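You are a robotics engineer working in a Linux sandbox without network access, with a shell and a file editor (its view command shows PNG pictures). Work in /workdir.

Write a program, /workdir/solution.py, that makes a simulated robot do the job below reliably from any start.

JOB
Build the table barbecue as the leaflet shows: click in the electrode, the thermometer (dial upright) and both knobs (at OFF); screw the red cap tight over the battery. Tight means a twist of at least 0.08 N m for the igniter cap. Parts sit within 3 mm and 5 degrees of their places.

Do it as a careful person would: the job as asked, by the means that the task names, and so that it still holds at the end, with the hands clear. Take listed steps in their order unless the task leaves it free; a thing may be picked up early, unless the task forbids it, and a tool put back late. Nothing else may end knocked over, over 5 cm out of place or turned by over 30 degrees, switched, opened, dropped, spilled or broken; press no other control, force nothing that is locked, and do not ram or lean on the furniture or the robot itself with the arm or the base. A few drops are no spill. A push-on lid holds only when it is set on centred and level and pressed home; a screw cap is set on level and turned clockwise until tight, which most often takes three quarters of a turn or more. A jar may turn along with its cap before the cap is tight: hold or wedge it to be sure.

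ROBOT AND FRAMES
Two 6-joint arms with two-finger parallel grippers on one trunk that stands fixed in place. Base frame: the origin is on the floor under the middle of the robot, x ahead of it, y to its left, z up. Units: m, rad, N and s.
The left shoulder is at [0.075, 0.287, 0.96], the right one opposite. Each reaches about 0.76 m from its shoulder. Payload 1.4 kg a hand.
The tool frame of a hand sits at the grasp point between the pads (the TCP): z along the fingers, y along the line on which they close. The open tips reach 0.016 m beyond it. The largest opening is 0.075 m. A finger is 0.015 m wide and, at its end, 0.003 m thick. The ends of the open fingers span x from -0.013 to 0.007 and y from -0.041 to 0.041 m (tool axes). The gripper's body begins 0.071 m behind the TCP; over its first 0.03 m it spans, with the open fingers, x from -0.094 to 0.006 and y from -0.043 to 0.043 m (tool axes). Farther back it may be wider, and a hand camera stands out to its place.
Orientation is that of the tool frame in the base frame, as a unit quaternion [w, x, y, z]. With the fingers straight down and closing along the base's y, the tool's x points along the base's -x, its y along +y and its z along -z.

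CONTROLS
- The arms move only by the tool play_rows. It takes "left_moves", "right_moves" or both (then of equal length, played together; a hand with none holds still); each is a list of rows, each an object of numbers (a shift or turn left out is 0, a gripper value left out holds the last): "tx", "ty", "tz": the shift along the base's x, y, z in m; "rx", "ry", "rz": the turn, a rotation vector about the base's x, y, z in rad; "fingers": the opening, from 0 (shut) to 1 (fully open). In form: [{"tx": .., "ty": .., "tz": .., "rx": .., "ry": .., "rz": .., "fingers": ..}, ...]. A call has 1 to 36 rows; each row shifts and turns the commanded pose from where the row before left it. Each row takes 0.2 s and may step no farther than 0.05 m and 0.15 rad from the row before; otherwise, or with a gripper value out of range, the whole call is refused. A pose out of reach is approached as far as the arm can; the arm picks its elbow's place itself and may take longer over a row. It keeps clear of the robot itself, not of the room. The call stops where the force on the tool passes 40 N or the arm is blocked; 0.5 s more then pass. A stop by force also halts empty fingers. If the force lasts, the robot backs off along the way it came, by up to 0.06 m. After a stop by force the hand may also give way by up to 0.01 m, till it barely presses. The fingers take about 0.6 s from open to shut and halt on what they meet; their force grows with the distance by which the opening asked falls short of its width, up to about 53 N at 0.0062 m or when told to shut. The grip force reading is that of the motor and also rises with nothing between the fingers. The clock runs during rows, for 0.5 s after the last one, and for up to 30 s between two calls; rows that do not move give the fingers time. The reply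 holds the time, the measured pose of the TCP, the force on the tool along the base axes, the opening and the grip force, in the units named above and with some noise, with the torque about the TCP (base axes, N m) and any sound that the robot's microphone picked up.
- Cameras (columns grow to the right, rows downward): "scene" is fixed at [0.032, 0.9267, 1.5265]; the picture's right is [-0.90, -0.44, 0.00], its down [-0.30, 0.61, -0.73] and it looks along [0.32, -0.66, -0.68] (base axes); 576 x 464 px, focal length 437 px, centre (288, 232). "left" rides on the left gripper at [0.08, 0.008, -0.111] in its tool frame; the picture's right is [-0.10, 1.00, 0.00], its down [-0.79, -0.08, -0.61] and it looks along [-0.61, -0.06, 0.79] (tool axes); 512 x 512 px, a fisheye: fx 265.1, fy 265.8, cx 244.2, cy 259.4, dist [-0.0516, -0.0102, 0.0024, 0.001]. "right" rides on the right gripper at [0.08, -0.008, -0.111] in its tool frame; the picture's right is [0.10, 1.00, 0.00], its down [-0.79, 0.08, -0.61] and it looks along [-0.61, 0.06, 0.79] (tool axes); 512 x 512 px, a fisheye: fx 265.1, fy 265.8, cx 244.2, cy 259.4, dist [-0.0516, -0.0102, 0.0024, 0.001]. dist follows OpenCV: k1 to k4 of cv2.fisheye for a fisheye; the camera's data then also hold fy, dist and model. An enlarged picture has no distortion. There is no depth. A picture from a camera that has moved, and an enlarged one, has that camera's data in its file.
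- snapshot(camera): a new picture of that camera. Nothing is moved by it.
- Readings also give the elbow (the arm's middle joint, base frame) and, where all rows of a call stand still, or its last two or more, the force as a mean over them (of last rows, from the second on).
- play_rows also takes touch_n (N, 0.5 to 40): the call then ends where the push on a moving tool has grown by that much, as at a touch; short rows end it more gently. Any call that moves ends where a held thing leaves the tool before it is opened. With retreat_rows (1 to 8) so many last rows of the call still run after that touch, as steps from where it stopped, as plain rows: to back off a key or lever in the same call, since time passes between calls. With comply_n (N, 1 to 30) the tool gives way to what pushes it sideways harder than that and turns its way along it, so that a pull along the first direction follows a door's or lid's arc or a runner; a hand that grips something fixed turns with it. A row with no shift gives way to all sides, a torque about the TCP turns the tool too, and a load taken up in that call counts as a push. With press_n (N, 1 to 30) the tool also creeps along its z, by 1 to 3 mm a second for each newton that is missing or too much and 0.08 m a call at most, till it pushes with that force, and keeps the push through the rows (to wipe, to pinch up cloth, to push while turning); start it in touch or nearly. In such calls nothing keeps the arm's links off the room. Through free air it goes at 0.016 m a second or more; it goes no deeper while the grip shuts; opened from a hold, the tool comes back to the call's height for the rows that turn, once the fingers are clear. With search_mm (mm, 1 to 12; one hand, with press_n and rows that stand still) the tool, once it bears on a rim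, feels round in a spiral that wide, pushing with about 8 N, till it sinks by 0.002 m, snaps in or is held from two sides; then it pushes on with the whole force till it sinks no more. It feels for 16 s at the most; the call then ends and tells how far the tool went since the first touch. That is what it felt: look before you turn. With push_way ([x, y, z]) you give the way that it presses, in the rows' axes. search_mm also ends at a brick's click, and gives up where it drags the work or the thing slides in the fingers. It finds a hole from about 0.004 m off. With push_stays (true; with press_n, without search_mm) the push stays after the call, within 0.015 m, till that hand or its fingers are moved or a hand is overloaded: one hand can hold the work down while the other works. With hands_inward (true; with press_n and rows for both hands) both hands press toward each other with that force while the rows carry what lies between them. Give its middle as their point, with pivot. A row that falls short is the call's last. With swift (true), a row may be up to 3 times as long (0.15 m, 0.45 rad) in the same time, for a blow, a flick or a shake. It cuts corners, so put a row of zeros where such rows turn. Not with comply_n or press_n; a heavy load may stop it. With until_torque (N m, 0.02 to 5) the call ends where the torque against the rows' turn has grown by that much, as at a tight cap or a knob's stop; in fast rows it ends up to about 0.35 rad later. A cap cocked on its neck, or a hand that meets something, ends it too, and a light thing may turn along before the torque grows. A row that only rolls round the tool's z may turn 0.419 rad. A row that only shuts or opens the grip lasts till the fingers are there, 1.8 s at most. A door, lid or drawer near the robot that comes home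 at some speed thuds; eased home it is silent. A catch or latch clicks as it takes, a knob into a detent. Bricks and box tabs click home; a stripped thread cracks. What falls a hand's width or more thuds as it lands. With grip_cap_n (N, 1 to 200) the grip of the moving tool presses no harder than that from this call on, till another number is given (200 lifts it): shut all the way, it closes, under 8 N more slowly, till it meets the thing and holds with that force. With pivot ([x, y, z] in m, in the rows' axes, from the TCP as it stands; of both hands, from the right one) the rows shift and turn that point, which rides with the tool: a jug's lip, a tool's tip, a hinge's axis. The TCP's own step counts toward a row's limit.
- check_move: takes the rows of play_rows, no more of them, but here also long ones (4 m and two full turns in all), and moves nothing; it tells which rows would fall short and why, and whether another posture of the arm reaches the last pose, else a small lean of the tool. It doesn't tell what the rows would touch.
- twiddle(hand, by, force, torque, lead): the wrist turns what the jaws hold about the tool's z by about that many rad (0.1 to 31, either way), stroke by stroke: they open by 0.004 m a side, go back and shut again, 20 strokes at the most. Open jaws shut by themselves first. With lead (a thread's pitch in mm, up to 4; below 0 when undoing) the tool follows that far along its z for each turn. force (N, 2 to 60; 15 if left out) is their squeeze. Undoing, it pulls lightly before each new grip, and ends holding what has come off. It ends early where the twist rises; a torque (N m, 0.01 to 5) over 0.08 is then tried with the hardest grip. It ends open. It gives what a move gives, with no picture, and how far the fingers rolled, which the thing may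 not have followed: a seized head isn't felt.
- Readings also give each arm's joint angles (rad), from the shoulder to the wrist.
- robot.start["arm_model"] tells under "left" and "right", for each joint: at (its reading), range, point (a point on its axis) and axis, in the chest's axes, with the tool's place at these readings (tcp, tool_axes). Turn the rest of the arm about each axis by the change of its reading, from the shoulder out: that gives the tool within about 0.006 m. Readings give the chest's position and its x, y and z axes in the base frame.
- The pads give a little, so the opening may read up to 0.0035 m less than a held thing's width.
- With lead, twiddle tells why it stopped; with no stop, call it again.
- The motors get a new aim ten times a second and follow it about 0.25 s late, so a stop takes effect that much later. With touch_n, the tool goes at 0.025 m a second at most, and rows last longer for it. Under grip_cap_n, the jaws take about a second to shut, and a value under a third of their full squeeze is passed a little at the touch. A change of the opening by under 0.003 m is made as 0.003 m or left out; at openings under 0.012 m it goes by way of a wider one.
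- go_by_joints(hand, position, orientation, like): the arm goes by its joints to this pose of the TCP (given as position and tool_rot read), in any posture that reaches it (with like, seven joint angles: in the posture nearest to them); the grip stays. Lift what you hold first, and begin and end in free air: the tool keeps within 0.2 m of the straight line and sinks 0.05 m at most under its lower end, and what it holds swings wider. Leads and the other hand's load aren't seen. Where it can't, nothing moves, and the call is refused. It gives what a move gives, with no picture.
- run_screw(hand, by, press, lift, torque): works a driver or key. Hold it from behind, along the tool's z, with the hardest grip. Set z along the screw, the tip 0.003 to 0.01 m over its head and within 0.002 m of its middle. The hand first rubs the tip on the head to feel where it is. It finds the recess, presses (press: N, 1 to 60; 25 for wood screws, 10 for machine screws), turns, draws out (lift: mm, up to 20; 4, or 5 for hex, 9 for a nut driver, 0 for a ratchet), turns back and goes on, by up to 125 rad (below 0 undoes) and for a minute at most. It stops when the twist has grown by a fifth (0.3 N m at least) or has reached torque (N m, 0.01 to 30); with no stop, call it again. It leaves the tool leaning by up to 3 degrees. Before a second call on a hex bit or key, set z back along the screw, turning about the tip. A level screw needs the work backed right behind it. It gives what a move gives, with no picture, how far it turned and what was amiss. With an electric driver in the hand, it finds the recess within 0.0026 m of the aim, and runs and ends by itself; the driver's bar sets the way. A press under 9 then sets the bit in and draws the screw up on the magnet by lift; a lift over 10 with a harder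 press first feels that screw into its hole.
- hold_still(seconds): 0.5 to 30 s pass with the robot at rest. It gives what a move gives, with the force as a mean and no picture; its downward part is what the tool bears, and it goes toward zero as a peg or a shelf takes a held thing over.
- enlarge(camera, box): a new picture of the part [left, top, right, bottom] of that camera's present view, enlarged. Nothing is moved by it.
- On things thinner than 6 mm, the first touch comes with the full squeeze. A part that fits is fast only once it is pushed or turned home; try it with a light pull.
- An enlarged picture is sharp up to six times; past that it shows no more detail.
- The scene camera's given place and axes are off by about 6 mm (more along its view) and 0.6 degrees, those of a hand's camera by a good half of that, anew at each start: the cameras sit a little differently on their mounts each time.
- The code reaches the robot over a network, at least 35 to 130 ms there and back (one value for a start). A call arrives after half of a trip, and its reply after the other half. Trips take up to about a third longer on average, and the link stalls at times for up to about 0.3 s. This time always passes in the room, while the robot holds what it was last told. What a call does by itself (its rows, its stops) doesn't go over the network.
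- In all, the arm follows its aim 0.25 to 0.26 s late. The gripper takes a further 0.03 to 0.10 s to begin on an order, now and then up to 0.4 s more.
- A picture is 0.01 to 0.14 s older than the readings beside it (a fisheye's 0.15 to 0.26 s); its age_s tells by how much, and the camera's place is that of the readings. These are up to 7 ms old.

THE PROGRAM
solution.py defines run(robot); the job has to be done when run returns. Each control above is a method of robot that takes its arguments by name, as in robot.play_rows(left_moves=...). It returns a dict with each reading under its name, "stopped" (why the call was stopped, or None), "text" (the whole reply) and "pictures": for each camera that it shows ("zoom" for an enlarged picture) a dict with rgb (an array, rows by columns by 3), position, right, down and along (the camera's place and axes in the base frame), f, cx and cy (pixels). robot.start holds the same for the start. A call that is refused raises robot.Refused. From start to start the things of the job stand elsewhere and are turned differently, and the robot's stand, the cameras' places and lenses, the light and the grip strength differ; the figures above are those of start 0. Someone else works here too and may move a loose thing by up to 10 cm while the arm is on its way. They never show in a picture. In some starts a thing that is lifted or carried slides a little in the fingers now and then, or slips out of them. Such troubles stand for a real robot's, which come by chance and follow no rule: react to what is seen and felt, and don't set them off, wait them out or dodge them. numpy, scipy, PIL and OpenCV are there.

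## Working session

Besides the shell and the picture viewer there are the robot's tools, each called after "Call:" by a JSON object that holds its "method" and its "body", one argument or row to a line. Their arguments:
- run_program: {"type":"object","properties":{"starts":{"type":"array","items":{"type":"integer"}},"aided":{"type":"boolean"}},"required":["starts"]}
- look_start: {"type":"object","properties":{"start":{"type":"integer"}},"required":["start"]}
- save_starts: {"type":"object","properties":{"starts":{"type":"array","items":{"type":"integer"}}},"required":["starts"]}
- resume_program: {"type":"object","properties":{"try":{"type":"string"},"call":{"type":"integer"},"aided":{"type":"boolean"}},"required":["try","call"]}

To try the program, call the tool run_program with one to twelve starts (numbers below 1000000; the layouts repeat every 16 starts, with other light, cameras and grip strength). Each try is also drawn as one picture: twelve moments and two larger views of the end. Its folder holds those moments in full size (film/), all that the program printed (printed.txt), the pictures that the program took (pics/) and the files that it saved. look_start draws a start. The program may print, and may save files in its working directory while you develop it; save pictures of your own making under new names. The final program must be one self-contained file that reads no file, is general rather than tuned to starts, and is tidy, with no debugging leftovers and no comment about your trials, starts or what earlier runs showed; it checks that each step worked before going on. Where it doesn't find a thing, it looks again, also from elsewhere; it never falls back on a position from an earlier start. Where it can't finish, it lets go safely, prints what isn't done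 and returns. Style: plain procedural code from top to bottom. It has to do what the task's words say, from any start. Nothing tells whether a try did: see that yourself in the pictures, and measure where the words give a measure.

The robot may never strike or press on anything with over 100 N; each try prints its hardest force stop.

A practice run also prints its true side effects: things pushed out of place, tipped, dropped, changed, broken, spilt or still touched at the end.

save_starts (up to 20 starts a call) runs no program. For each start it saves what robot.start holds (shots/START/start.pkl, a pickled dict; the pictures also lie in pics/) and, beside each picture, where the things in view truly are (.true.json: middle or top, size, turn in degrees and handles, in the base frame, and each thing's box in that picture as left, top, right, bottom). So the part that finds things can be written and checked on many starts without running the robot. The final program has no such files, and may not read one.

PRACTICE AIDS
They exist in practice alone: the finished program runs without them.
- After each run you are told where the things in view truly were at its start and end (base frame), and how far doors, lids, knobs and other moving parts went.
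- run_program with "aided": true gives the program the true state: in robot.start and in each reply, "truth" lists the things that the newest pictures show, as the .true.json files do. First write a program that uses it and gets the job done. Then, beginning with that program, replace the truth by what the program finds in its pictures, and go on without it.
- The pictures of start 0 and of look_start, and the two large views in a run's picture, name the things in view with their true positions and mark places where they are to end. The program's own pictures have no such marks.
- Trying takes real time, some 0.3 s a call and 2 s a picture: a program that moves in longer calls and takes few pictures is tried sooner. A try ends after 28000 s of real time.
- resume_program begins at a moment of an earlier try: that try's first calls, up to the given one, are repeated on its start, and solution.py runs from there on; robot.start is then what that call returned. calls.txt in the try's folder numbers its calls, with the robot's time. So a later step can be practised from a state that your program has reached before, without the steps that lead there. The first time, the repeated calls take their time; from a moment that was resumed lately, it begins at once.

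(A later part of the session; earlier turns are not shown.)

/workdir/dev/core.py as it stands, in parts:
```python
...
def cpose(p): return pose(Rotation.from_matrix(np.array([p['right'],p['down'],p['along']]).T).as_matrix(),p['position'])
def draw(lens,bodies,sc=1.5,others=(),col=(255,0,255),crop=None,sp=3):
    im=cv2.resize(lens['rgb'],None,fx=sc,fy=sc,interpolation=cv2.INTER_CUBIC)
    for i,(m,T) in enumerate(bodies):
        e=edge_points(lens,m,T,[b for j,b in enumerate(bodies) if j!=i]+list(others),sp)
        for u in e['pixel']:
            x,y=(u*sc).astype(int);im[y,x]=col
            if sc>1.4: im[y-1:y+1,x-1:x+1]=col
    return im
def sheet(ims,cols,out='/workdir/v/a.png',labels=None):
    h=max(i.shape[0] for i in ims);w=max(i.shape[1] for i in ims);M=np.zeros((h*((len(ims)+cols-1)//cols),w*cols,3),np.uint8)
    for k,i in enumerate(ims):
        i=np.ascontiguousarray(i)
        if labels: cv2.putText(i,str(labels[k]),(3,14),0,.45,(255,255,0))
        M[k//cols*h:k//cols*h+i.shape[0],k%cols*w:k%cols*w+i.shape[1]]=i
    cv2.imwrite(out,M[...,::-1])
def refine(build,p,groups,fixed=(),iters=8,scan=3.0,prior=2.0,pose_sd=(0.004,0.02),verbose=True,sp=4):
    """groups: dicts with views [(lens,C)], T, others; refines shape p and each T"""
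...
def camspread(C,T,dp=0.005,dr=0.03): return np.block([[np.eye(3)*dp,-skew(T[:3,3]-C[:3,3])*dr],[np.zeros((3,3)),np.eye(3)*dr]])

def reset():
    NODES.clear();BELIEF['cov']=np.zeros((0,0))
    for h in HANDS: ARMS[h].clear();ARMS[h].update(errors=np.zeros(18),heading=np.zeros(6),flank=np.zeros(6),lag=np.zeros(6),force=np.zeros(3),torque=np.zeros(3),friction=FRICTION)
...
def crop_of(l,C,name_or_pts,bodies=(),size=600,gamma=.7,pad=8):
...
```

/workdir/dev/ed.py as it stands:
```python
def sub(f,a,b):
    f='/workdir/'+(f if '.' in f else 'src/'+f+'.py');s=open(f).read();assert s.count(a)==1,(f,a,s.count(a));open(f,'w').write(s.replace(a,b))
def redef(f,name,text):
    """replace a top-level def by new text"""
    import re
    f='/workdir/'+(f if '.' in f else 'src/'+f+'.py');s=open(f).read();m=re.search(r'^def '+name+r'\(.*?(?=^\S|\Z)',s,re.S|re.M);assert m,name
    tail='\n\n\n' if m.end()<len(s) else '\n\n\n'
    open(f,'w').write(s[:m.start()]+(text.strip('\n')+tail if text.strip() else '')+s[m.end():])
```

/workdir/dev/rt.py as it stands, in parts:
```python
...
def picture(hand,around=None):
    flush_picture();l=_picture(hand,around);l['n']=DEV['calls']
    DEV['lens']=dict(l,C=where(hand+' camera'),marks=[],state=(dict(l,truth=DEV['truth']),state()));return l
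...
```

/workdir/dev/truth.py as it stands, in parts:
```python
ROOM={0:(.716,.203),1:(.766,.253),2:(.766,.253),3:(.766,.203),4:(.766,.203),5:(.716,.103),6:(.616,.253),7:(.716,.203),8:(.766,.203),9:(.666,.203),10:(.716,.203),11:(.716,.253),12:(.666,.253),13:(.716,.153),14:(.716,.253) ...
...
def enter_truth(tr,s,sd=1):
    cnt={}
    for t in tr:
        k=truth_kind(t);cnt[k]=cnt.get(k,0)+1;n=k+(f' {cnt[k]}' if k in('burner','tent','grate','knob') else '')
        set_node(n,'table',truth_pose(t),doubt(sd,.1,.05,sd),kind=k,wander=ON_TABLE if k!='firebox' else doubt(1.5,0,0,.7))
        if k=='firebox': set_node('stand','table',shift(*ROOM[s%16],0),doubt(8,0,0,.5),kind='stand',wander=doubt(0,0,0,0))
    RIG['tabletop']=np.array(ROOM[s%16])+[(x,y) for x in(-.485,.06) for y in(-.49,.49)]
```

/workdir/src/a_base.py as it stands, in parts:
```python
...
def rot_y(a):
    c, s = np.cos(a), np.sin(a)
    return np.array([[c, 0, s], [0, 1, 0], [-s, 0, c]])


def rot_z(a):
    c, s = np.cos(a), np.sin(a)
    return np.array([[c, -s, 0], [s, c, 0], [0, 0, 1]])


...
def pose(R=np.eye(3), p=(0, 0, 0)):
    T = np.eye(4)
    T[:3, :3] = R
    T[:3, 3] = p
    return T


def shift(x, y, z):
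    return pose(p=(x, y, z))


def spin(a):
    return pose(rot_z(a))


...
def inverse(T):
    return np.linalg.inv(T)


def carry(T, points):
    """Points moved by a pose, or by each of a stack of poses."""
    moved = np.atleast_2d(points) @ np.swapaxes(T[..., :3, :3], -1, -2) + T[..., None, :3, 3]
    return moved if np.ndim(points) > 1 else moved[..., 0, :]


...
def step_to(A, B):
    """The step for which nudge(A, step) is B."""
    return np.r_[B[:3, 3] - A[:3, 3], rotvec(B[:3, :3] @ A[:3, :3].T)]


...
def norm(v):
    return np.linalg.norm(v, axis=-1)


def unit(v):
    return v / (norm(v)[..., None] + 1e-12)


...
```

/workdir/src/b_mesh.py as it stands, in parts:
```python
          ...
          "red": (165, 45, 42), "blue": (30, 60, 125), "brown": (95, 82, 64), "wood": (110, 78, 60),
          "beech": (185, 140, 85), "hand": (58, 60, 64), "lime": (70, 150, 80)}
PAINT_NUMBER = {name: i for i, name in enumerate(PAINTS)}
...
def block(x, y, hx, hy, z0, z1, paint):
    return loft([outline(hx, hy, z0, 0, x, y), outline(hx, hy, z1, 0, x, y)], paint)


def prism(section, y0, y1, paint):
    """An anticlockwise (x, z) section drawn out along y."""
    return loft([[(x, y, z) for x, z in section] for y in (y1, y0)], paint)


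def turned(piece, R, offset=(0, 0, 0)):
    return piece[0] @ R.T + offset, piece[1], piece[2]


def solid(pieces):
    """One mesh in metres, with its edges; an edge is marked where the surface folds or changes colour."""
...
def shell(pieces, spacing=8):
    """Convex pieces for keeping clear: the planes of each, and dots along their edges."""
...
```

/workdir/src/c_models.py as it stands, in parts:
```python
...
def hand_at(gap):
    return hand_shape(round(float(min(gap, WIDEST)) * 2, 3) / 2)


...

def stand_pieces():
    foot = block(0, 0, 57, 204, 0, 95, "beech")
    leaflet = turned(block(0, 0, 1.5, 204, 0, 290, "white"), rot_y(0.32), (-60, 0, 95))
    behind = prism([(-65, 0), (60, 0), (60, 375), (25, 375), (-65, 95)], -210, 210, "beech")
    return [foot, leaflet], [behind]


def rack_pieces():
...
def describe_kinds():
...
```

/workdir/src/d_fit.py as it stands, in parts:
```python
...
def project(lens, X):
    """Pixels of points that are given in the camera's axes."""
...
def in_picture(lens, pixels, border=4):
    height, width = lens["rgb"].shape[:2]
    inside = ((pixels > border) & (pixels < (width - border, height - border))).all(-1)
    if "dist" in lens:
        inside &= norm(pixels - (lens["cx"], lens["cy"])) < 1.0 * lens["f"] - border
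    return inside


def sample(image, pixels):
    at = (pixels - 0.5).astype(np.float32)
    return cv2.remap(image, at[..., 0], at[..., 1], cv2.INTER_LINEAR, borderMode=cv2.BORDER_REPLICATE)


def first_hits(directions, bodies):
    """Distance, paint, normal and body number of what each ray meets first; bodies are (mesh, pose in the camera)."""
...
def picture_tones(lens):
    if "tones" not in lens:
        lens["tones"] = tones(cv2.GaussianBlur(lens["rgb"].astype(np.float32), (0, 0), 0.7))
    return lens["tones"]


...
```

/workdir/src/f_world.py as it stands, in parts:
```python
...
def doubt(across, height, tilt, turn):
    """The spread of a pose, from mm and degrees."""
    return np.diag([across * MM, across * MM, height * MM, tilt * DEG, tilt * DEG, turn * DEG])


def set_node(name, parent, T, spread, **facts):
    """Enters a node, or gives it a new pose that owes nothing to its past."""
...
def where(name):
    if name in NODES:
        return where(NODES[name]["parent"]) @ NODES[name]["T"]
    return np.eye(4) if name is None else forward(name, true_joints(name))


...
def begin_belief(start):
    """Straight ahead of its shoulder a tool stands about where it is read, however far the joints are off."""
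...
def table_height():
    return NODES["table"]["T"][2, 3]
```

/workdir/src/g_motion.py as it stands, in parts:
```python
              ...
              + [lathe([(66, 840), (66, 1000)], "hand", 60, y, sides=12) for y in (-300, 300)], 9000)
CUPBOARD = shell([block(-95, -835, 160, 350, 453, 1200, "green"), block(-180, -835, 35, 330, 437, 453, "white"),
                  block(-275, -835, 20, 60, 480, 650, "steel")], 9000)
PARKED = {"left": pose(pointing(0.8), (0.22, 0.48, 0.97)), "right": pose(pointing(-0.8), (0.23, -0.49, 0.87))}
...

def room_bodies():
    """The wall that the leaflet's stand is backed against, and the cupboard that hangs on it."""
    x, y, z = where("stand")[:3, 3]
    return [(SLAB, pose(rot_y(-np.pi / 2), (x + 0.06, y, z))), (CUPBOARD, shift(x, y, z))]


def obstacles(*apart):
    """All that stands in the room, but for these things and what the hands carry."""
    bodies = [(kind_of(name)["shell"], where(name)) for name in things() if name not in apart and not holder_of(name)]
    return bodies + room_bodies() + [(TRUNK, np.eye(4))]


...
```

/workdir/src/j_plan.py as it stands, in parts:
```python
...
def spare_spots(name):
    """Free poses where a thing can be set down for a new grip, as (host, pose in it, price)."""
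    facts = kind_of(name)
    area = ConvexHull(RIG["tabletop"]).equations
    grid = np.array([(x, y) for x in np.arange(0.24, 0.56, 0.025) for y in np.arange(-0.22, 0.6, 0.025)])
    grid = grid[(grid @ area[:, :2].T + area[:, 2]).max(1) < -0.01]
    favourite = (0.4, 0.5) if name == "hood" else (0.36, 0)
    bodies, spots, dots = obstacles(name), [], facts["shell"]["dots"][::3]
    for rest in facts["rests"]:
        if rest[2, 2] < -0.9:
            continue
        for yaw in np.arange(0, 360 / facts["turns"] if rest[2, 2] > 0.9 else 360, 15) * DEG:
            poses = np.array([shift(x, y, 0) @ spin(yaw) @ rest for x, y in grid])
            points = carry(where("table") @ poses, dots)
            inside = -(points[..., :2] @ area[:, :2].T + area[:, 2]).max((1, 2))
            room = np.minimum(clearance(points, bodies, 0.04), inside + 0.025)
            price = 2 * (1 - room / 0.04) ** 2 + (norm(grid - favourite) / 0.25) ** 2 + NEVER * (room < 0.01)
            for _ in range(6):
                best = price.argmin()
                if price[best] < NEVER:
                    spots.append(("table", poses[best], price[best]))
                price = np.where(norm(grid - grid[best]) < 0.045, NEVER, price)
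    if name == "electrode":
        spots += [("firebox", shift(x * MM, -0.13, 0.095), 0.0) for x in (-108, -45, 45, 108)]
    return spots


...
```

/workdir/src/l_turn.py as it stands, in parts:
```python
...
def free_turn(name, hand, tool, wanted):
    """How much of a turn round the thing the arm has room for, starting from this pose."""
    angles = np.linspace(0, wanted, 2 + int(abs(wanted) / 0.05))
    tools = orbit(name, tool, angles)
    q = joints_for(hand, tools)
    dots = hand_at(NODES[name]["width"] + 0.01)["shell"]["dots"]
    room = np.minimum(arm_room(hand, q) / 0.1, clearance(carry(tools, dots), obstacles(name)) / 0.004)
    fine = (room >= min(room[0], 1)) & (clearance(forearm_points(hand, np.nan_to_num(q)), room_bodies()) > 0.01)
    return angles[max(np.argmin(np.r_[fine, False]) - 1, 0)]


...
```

```bash
cd /workdir && cat > dev/t35.py <<'E'
exec(open('/workdir/dev/core.py').read());exec(open('/workdir/dev/truth.py').read());describe_kinds()
def build(p):
    foot=block(p['x'],0,p['hx'],p['hy'],0,p['h'],'beech')
    leaf=turned(block(0,p['ly'],p['t'],p['w'],0,p['L'],'white'),rot_y(p['lean']/300),(p['lx'],0,p['lz']))
    return solid([foot,leaf])
p=dict(x=0,hx=57,hy=204,h=95,ly=0,t=1.5,w=204,L=290,lean=96,lx=-60,lz=95)
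G=[]
for f in sorted(glob.glob('/workdir/dev/cal*.pkl')):
    d=pickle.load(open(f,'rb'));S=int(f[-6:-4])
    oth=[(KINDS[k]['mesh'],T) for k,T in d['things'].values() if k in('firebox','hood')]
    l=d['start']['pictures']['scene'];T=shift(*ROOM[S%16],d['table'])
    r=fit([(l,cpose(l))],build(p),T,camspread(cpose(l),T,.008,.012),oth,5)
    G.append(dict(views=[(l,cpose(l))],T=r['T'],others=oth,S=S,W=np.linalg.inv(np.diag([.01]*3+[.012]*3)**2)))
    G.append(dict(views=[(v['lens'],v['C']) for v in d['views'] if v['lens']['hand']=='left' or v is d['views'][7]],T=d['things']['stand'][1],others=oth,S=S,W=np.linalg.inv(np.diag([.005,.005,.0003,.0003,.0003,.003])**2)))
p=refine(build,p,G,fixed=('x','ly','t'),iters=8,scan=6,prior=5)
for g in G: print(g['S'],round(g['score'],2),np.round(step_to(shift(*ROOM[g['S']%16],.74),g['T'])/([MM]*3+[DEG]*3),1),end='\n' if len(g['views'])>1 else '  ')
m=build(p);sheet([draw(g['views'][k][0],[(m,inverse(g['views'][k][1])@g['T'])],1)[:400,:512] for g,k in ((G[0],0),(G[6],0),(G[10],0),(G[1],0),(G[11],3),(G[11],5))],3)
E
rm -f v/a.png; time python dev/t35.py
```

```text
0 0.57 0.33 7.6 | 1 0.572 0.34 2.2 | 2 0.575 0.33 0.4 | 3 0.577 0.35 8.02 | 4 0.609 0.34 7.74 | 5 0.642 0.41 2.5 | 6 0.64 0.39 4.41 | 7 0.64 0.4 0.56 | 
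dict(x=0,hx=66.68,hy=214.89,h=88.94,ly=0,t=1.5,w=205.02,L=292.43,lean=85.91,lx=-66.97,lz=89.96)
16 0.83 [ 0.9 -5.2  5.4 -0.6 -0.2 -1.3]  16 0.56 [12.3  6.   0.8  0.   0.   0.1]
17 0.76 [-2.  11.4  6.  -0.7  0.  -0.2]  17 0.52 [12.1  6.5  0.1  0.1 -0.   0. ]
18 0.74 [ 14.8 -19.5  17.6   1.   -0.1   0.3]  18 0.58 [12.9  7.  -0.1  0.  -0.  -0. ]
19 0.75 [ 13.3 -10.1   1.2   1.    0.4   0.5]  19 0.6 [13.2  6.2 -0.2  0.  -0.  -0.1]
20 0.79 [-10.  -10.5   0.   -1.1   0.4  -1.5]  20 0.56 [14.   7.6 -2.7  0.  -0.   0.1]
21 0.65 [22.8 -1.3 12.1  1.2 -0.5  0.8]  21 0.45 [11.2  5.7 -0.8  0.  -0.   0.2]
22 0.5 [  6.8   6.5 -19.    0.3   1.7  -0.2]  22 0.54 [11.7  5.6  1.2  0.1  0.   0.3]
24 0.78 [12.8 19.3 -0.3 -1.   0.3  0.2]  24 0.59 [13.5  6.9 -0.3  0.   0.   0. ]
25 0.8 [-3.6 -0.2  7.5 -1.4  0.7 -0.8]  25 0.56 [12.1  6.9  1.2  0.   0.   0.2]
28 0.81 [13.8  4.  -0.  -0.7  0.1 -0.7]  28 0.52 [12.2  6.5  0.5  0.1  0.   0.2]
29 0.77 [  0.3  11.8 -12.   -0.4   1.2  -0.7]  29 0.56 [12.9 -4.  -1.4 -0.   0.   0.1]
30 0.74 [15.1  0.7 14.3  1.  -0.1  0.9]  30 0.4 [11.8 28.5  0.5 -0.   0.   0.1]
real	0m5.222s
user	0m4.847s
sys	0m0.363s
```

View /workdir/v/a.png

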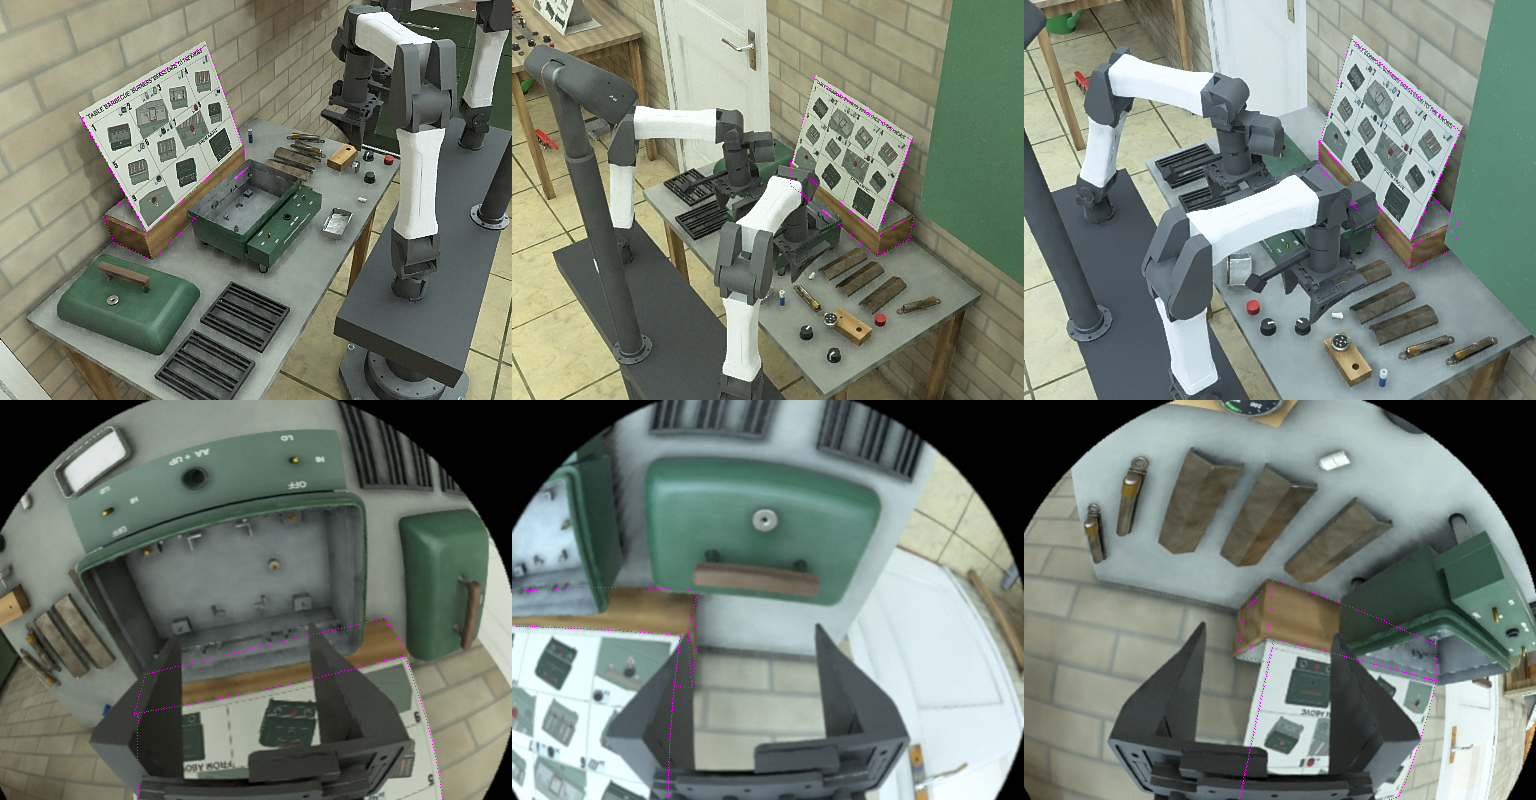

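```bash
cd /workdir && python - <<'E'
exec(open('/workdir/dev/ed.py').read())
redef('c_models','stand_pieces','''
def stand_pieces():
    foot = block(0, 0, 66.7, 215, 0, 89, "beech")
    leaflet = turned(block(0, 0, 1.5, 205, 0, 292.4, "paper"), rot_y(0.286), (-67, 0, 90))
    behind = prism([(-72, 0), (66, 0), (66, 375), (12, 375), (-72, 90)], -217, 217, "beech")
    return [foot, leaflet], [behind]
''')
sub('b_mesh','"lime": (70, 150, 80)}','"lime": (70, 150, 80), "paper": (215, 215, 205)}')
sub('g_motion','''CUPBOARD = shell([block(-95, -835, 160, 350, 453, 1200, "green"), block(-180, -835, 35, 330, 437, 453, "white"),
                  block(-275, -835, 20, 60, 480, 650, "steel")], 9000)''','''CUPBOARD = shell([block(-107, -841, 160, 350, 453, 1200, "green"), block(-192, -841, 35, 330, 437, 453, "white"),
                  block(-287, -841, 20, 60, 480, 650, "steel")], 9000)
TABLETOP = np.array([(x, y, 0) for x in (-0.497, 0.06) for y in (-0.5, 0.48)])''')
redef('g_motion','room_bodies','''
def room_bodies():
    """The wall that the leaflet's stand is backed against, and the cupboard that hangs on it."""
    return [(SLAB, where("stand") @ pose(rot_y(-np.pi / 2), (0.055, 0, 0))), (CUPBOARD, where("stand"))]


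def within_table(points):
    """How far these points lie inside the edge of the table."""
    local = carry(inverse(where("stand")), points)[..., :2]
    return np.minimum(local - TABLETOP[0, :2], TABLETOP[-1, :2] - local).min(-1)
''')
sub('j_plan','''    area = ConvexHull(RIG["tabletop"]).equations
    grid = np.array([(x, y) for x in np.arange(0.24, 0.56, 0.025) for y in np.arange(-0.22, 0.6, 0.025)])
    grid = grid[(grid @ area[:, :2].T + area[:, 2]).max(1) < -0.01]
    favourite = (0.4, 0.5) if name == "hood" else (0.36, 0)''','''    grid = np.array([(x, y, 0) for x in np.arange(0.24, 0.56, 0.025) for y in np.arange(-0.22, 0.6, 0.025)])
    grid = grid[within_table(grid) > 0.01]
    favourite = (0.4, 0.5, 0) if name == "hood" else (0.36, 0, 0)''')
sub('j_plan','shift(x, y, 0) @ spin(yaw) @ rest for x, y in grid','shift(*point) @ spin(yaw) @ rest for point in grid')
sub('j_plan','inside = -(points[..., :2] @ area[:, :2].T + area[:, 2]).max((1, 2))','inside = within_table(points).min(1)')
sub('dev/truth.py',"shift(*ROOM[s%16],0),doubt","shift(*ROOM[s%16],0)@shift(.0124,.0064,0),doubt")
sub('dev/truth.py',"    RIG['tabletop']=np.array(ROOM[s%16])+[(x,y) for x in(-.485,.06) for y in(-.49,.49)]\n","")
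E
cat > src/i_find.py <<'E'
# ---------------------------------------------------------------- finding things by their colours

# how each paint differs from the table in lightness, two tints and busyness: the mean, then the spread
LOOKS = {"table": (0, 0, 0, -4.2, 0.22, 0.025, 0.035, 0.8), "green": (-0.4, -0.38, 0, -3.7, 0.35, 0.12, 0.08, 1),
         "grey": (-0.35, -0.03, 0.1, -3.5, 0.35, 0.03, 0.04, 0.9), "steel": (0.05, 0.04, -0.05, -2.6, 0.38, 0.08, 0.16, 0.8),
         "brass": (-0.6, 0.45, -1.4, -2.6, 0.3, 0.15, 0.45, 0.8), "black": (-0.7, -0.03, 0.08, -2.3, 0.3, 0.08, 0.07, 0.8),
         "iron": (-0.58, 0, 0.03, -2.2, 0.3, 0.03, 0.035, 0.55), "white": (0.25, 0.04, -0.04, -2.3, 0.2, 0.035, 0.06, 0.6),
         "red": (-0.4, 1.4, -0.75, -3, 0.35, 0.45, 0.3, 0.9), "blue": (-0.6, -0.3, 0.65, -2.2, 0.35, 0.22, 0.4, 0.6),
         "brown": (-0.55, 0.2, -0.38, -3.1, 0.25, 0.08, 0.13, 0.9), "wood": (-0.3, 0.34, -0.42, -3.4, 0.25, 0.08, 0.1, 0.8),
         "beech": (-0.25, 0.42, -0.8, -3.6, 0.35, 0.1, 0.18, 0.9), "hand": (-0.8, 0.03, 0, -4, 0.3, 0.04, 0.07, 0.7),
         "lime": (-0.3, -0.7, -0.25, -2.1, 0.35, 0.3, 0.2, 0.6), "paper": (0.2, 0.02, -0.05, -3, 0.3, 0.06, 0.08, 1)}
STOCK = {"firebox": 1, "hood": 1, "grate": 2, "tent": 3, "rack": 1, "burner": 2, "cup": 1, "thermometer": 1, "knob": 2,
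         "cap": 1, "battery": 1, "electrode": 1}
CELL = 0.003
ON_TABLE = doubt(3, 0, 0, 3)


def table_tone(lens, C, points):
    """The tones of the bare table, judged from these points of it, some of which may be covered."""
    pixels = project(lens, carry(inverse(C), points))
    found = sample(picture_tones(lens), pixels[None, in_picture(lens, pixels)])[0]
    plain = found[norm(found[:, 1:] - np.median(found[found[:, 0] >= np.median(found[:, 0]), 1:], 0)) < 0.06]
    return np.r_[np.percentile(plain[:, 0], 60), np.median(plain[:, 1:], 0)]


def paint_odds(lens, tone):
    """For each paint, how much each pixel speaks for it (up to 1) or against it (down to -1)."""
    marks = picture_tones(lens) - tone.astype(np.float32)
    if lens["f"] < 500:
        slope = np.hypot(*np.gradient(marks[..., 0]))
        marks = np.dstack([marks, np.log(cv2.GaussianBlur(slope, (0, 0), 1.5) + 0.004)])
    looks = np.array([LOOKS[name] for name in PAINTS], np.float32).reshape(-1, 2, 4)[..., :marks.shape[2]]
    likely = np.array([(1 + np.square((marks - mean) / spread).sum(2) / 6) ** -5 / spread.prod() for mean, spread in looks])
    return np.clip(np.log(likely / (likely.mean(0) + 0.3 * likely[0])) / 2 + 0.3, -1, 1)


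def in_the_open(lens, C, bodies):
    """Marks the pixels that none of these meshes covers."""
    height, width = lens["rgb"].shape[:2]
    covered = np.zeros((height, width), np.uint8)
    for mesh, T in bodies:
        corners = carry(inverse(C) @ T, mesh["points"])[mesh["faces"]]
        rims = np.concatenate([np.linspace(corners[:, k], corners[:, (k + 1) % 4], 5, False, axis=1) for k in range(4)], 1)
        for rim in project(lens, rims[(corners[..., 2] > 0.005).all(1)]):
            cv2.fillPoly(covered, [np.clip(rim, -3000, 3000).astype(np.int32)], 1)
    pixels = np.stack(np.meshgrid(np.arange(width), np.arange(height)), -1)
    return in_picture(lens, pixels) & (cv2.dilate(covered, np.ones((7, 7), np.uint8)) == 0)


def poses_on_table(kind_name):
    facts = KINDS[kind_name]
    return list(facts["rests"]) + [np.eye(4)] * (kind_name == "thermometer")


@functools.cache
def surface_dots(kind_name, rest):
    """Some dots, with their paints, on what is seen of a thing from above and from a little aside."""
    mesh, T = KINDS[kind_name]["mesh"], poses_on_table(kind_name)[rest]
    points = carry(T, mesh["points"])
    pick, dots, paints = np.random.default_rng(0), [], []
    for eye in np.array([(0, 0, 1), (0.7, 0, 1), (-0.7, 0, 1), (0, 0.7, 1), (0, -0.7, 1)]):
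        directions = unit(pick.uniform(points.min(0), points.max(0), (120, 3)) - eye)
        depth, paint, _, body = first_hits(directions, [(mesh, shift(*-eye) @ T)])
        dots.append((eye + directions * depth[:, None])[body == 0])
        paints.append(paint[body == 0])
    dots, paints = np.vstack(dots), np.concatenate(paints)
    some = pick.permutation(len(dots))[:int(np.clip(np.ptp(points, axis=0).max() * 1500, 50, 150))]
    return dots[some], paints[some]


def likely_poses(kind_name, lens, C, odds, low, high, yaws, most):
    """The poses on the table, between two corners, at which the colours of a kind of thing best suit the picture."""
    facts = KINDS[kind_name]
    cell = max(CELL, norm(np.ptp(facts["mesh"]["points"], axis=0)) / 70)
    rim = int(norm(facts["mesh"]["points"]).max() / cell) + 2
    xs, ys = (np.arange(a - rim * cell, b + rim * cell, cell) for a, b in zip(low, high))
    plane = np.stack(np.meshgrid(xs, ys, [table_height()], indexing="ij"), -1)[:, :, 0]

    @functools.cache
    def pixels_at(level):
        return project(lens, carry(inverse(C), plane + 2 * cell * level * UP))

    @functools.cache
    def layer(level, paint):
        return sample(odds[paint], pixels_at(level))

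    poses, maps = [], []
    for rest, T in enumerate(poses_on_table(kind_name)):
        dots, paints = surface_dots(kind_name, rest)
        upright = abs(T[2, 2]) > 0.9
        for yaw in yaws[:1] if upright and (facts["turns"] == ROUND or kind_name == "knob") else yaws:
            cells = np.rint(dots @ rot_z(yaw).T / (cell, cell, 2 * cell)).astype(int) + (rim, rim, 0)
            poses.append(spin(yaw) @ T)
            maps.append(sum(layer(k, paint)[i:i + len(xs) - 2 * rim, j:j + len(ys) - 2 * rim]
                            for (i, j, k), paint in zip(cells.tolist(), paints.tolist())) / len(dots))
    maps, plane, found = np.array(maps), plane[rim:-rim, rim:-rim], []
    for _ in range(most):
        best = np.unravel_index(maps.argmax(), maps.shape)
        found.append((maps[best], shift(*plane[best[1:]]) @ poses[best[0]]))
        similar = [norm(step_to(poses[best[0]], T)[3:]) < 0.6 for T in poses]
        maps[similar] -= 2 * (norm(plane - plane[best[1:]]) < max(0.012, rim * cell / 4))
    return found
E
cat > dev/t36.py <<'E'
exec(open('/workdir/dev/core.py').read());exec(open('/workdir/dev/truth.py').read());describe_kinds()
np.set_printoptions(precision=2);R={}
for S in map(int,sys.argv[1:]):
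    d=pickle.load(open(f'/workdir/dev/cal{S}.pkl','rb'));reset();begin_belief(d['start']);NODES['table']['T'][2,3]=d['table']
    TH=d['things'];TH['stand']=('stand',shift(*ROOM[S%16],d['table'])@shift(.0124,.0064,0));set_node('stand',None,TH['stand'][1],doubt(0,0,0,0))
    for vi,v in enumerate(d['views']):
        l,C=v['lens'],v['C'];g=np.array([(x,y,d['table']) for x in np.arange(-.3,.3,.006) for y in np.arange(-.3,.3,.006)])+C[:3,3]*[1,1,0];g=g[within_table(g)>0]
        odds=paint_odds(l,table_tone(l,C,g));done=[(KINDS['stand']['mesh'],TH['stand'][1])]+[(hand_at(gp)['mesh'],T) for gp,T in v['hands']]
        for k in STOCK:
            op=in_the_open(l,C,done);true=[T for kk,T in TH.values() if kk==k]
            F=likely_poses(k,l,C,odds*op,g.min(0)[:2],g.max(0)[:2],np.arange(0,360/min(KINDS[k]['turns'],2) if KINDS[k]['turns']!=ROUND else 360,10)*DEG,4)
            mid=(KINDS[k]['shell']['low']+KINDS[k]['shell']['high'])/2
            for rank,(s,T) in enumerate(F):
                e=min([norm(carry(T,mid)-carry(A,mid)) for A in true]+[9])
                R.setdefault(k,[]).append((S,vi,rank,s,e))
            done+=[(KINDS[k]['mesh'],T) for T in true]
pickle.dump(R,open(f'/tmp/R{sys.argv[1]}.pkl','wb'))
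E
cat > dev/t37.py <<'E'
import pickle,numpy as np,glob
np.set_printoptions(precision=2,linewidth=200)
R={}
for f in glob.glob('/tmp/R*.pkl'):
    for k,v in pickle.load(open(f,'rb')).items(): R.setdefault(k,[]).extend(v)
for k,v in R.items():
    v=np.array(v);tol=.025 if k in('firebox','hood','grate','tent','burner') else .013;Ss=np.unique(v[:,0])
    print(f'{k:12s} true best',np.array([v[(v[:,0]==S)&(v[:,4]<tol),3].max(initial=0) for S in Ss]),'\n             false   ',np.array([v[(v[:,0]==S)&(v[:,4]>3*tol),3].max(initial=0) for S in Ss]))
E
time (python dev/t36.py 16 17 18 19 20 21 & python dev/t36.py 22 24 25 28 29 30; wait); python dev/t37.py
```

```text
firebox      true best [0.43 0.37 0.44 0.49 0.   0.   0.56 0.15 0.4  0.45 0.   0.51] 
             false    [0.42 0.41 0.39 0.4  0.31 0.44 0.44 0.4  0.44 0.42 0.41 0.4 ]
hood         true best [0.8  0.78 0.46 0.85 0.51 0.66 0.75 0.59 0.67 0.71 0.8  0.61] 
             false    [0.1  0.53 0.44 0.01 0.41 0.44 0.43 0.43 0.42 0.41 0.43 0.11]
grate        true best [1.   0.97 0.97 0.97 0.96 0.99 0.98 0.99 0.97 0.97 0.99 0.97] 
             false    [0.55 0.15 0.19 0.2  0.14 0.34 0.54 0.32 0.27 0.48 0.24 0.14]
tent         true best [0.98 0.99 0.97 0.97 0.98 0.94 0.96 0.96 0.98 0.98 0.98 0.97] 
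             false    [0.78 0.85 0.92 0.74 0.76 0.78 0.74 0.75 0.77 0.68 0.79 0.63]
rack         true best [0.   0.   0.95 0.   0.   0.   0.   0.   0.   0.   0.   0.  ] 
             false    [0.93 0.86 0.81 0.77 0.74 0.68 0.95 0.91 0.65 0.94 0.93 0.68]
burner       true best [0.69 0.77 0.8  0.84 0.81 0.78 0.76 0.72 0.81 0.72 0.81 0.75] 
             false    [0.84 0.73 0.89 0.76 0.78 0.74 0.83 0.79 0.8  0.79 0.73 0.72]
cup          true best [0.41 0.21 0.53 0.57 0.35 0.77 0.41 0.45 0.25 0.29 0.71 0.11] 
             false    [0.67 0.77 0.88 0.87 0.81 0.85 0.82 0.8  0.81 0.77 0.68 0.74]
thermometer  true best [0.   0.77 0.86 0.   0.   0.   0.62 0.68 0.   0.   0.   0.  ] 
             false    [0.84 0.91 1.   0.91 0.91 0.94 0.97 0.89 0.95 0.98 0.89 0.95]
knob         true best [0.86 0.77 0.76 0.71 0.75 0.81 0.81 0.74 0.8  0.73 0.8  0.86] 
             false    [0.58 0.3  0.39 0.3  0.56 0.51 0.46 0.55 0.21 0.42 0.37 0.48]
cap          true best [0.84 0.79 0.83 0.95 0.87 0.9  0.81 0.78 0.93 0.88 0.96 0.78] 
             false    [0.   0.   0.22 0.   0.   0.   0.   0.   0.   0.   0.   0.  ]
battery      true best [0.   0.48 0.   0.61 0.53 0.5  0.   0.64 0.   0.   0.53 0.  ] 
             false    [0.41 0.39 0.55 0.49 0.44 0.44 0.4  0.41 0.39 0.42 0.48 0.4 ]
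electrode    true best [0.91 0.88 0.84 0.91 0.92 0.88 0.9  0.91 0.9  0.93 0.95 0.9 ] 
             false    [0.73 0.87 0.82 0.72 0.79 0.78 0.84 0.84 0.79 0.79 0.65 0.75]
real	1m0.161s
user	1m56.771s
sys	0m1.031s
```

```bash
cd /workdir && cat > dev/t38.py <<'E'
exec(open('/workdir/dev/core.py').read());exec(open('/workdir/dev/truth.py').read());describe_kinds()
ims=[];L=[];K=sys.argv[1]
for S in (16,17,18,19,20,21,22,24,25,28,29,30):
    d=pickle.load(open(f'/workdir/dev/cal{S}.pkl','rb'));TH=d['things']
    Ts=[T for k,T in TH.values() if k==K]
    if not Ts: continue
    T=Ts[0];mid=carry(T,(KINDS[K]['shell']['low']+KINDS[K]['shell']['high'])/2)
    def q(v):
        X=carry(inverse(v['C']),mid);u=project(v['lens'],X);return norm(X)+(u[1]>215)+(not in_picture(v['lens'],u,25))
    for v in sorted(d['views'],key=q)[:3]:
        b=KINDS[K]['shell'];pts=carry(T,np.stack(np.meshgrid(*zip(b['low'],b['high'])),-1).reshape(-1,3))
        ims.append(crop_of(v['lens'],v['C'],pts,(),130,1));L.append(S)
sheet(ims,9,labels=L,out=f'/workdir/v/{K}.png')
E
python dev/t38.py cup; python dev/t38.py thermometer; rm -f v/a.png; python - <<'E'
import cv2,numpy as np
cv2.imwrite('/workdir/v/a.png',np.vstack([cv2.imread(f'/workdir/v/{k}.png') for k in('cup','thermometer')]))
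E
```

```text
(no output)
```

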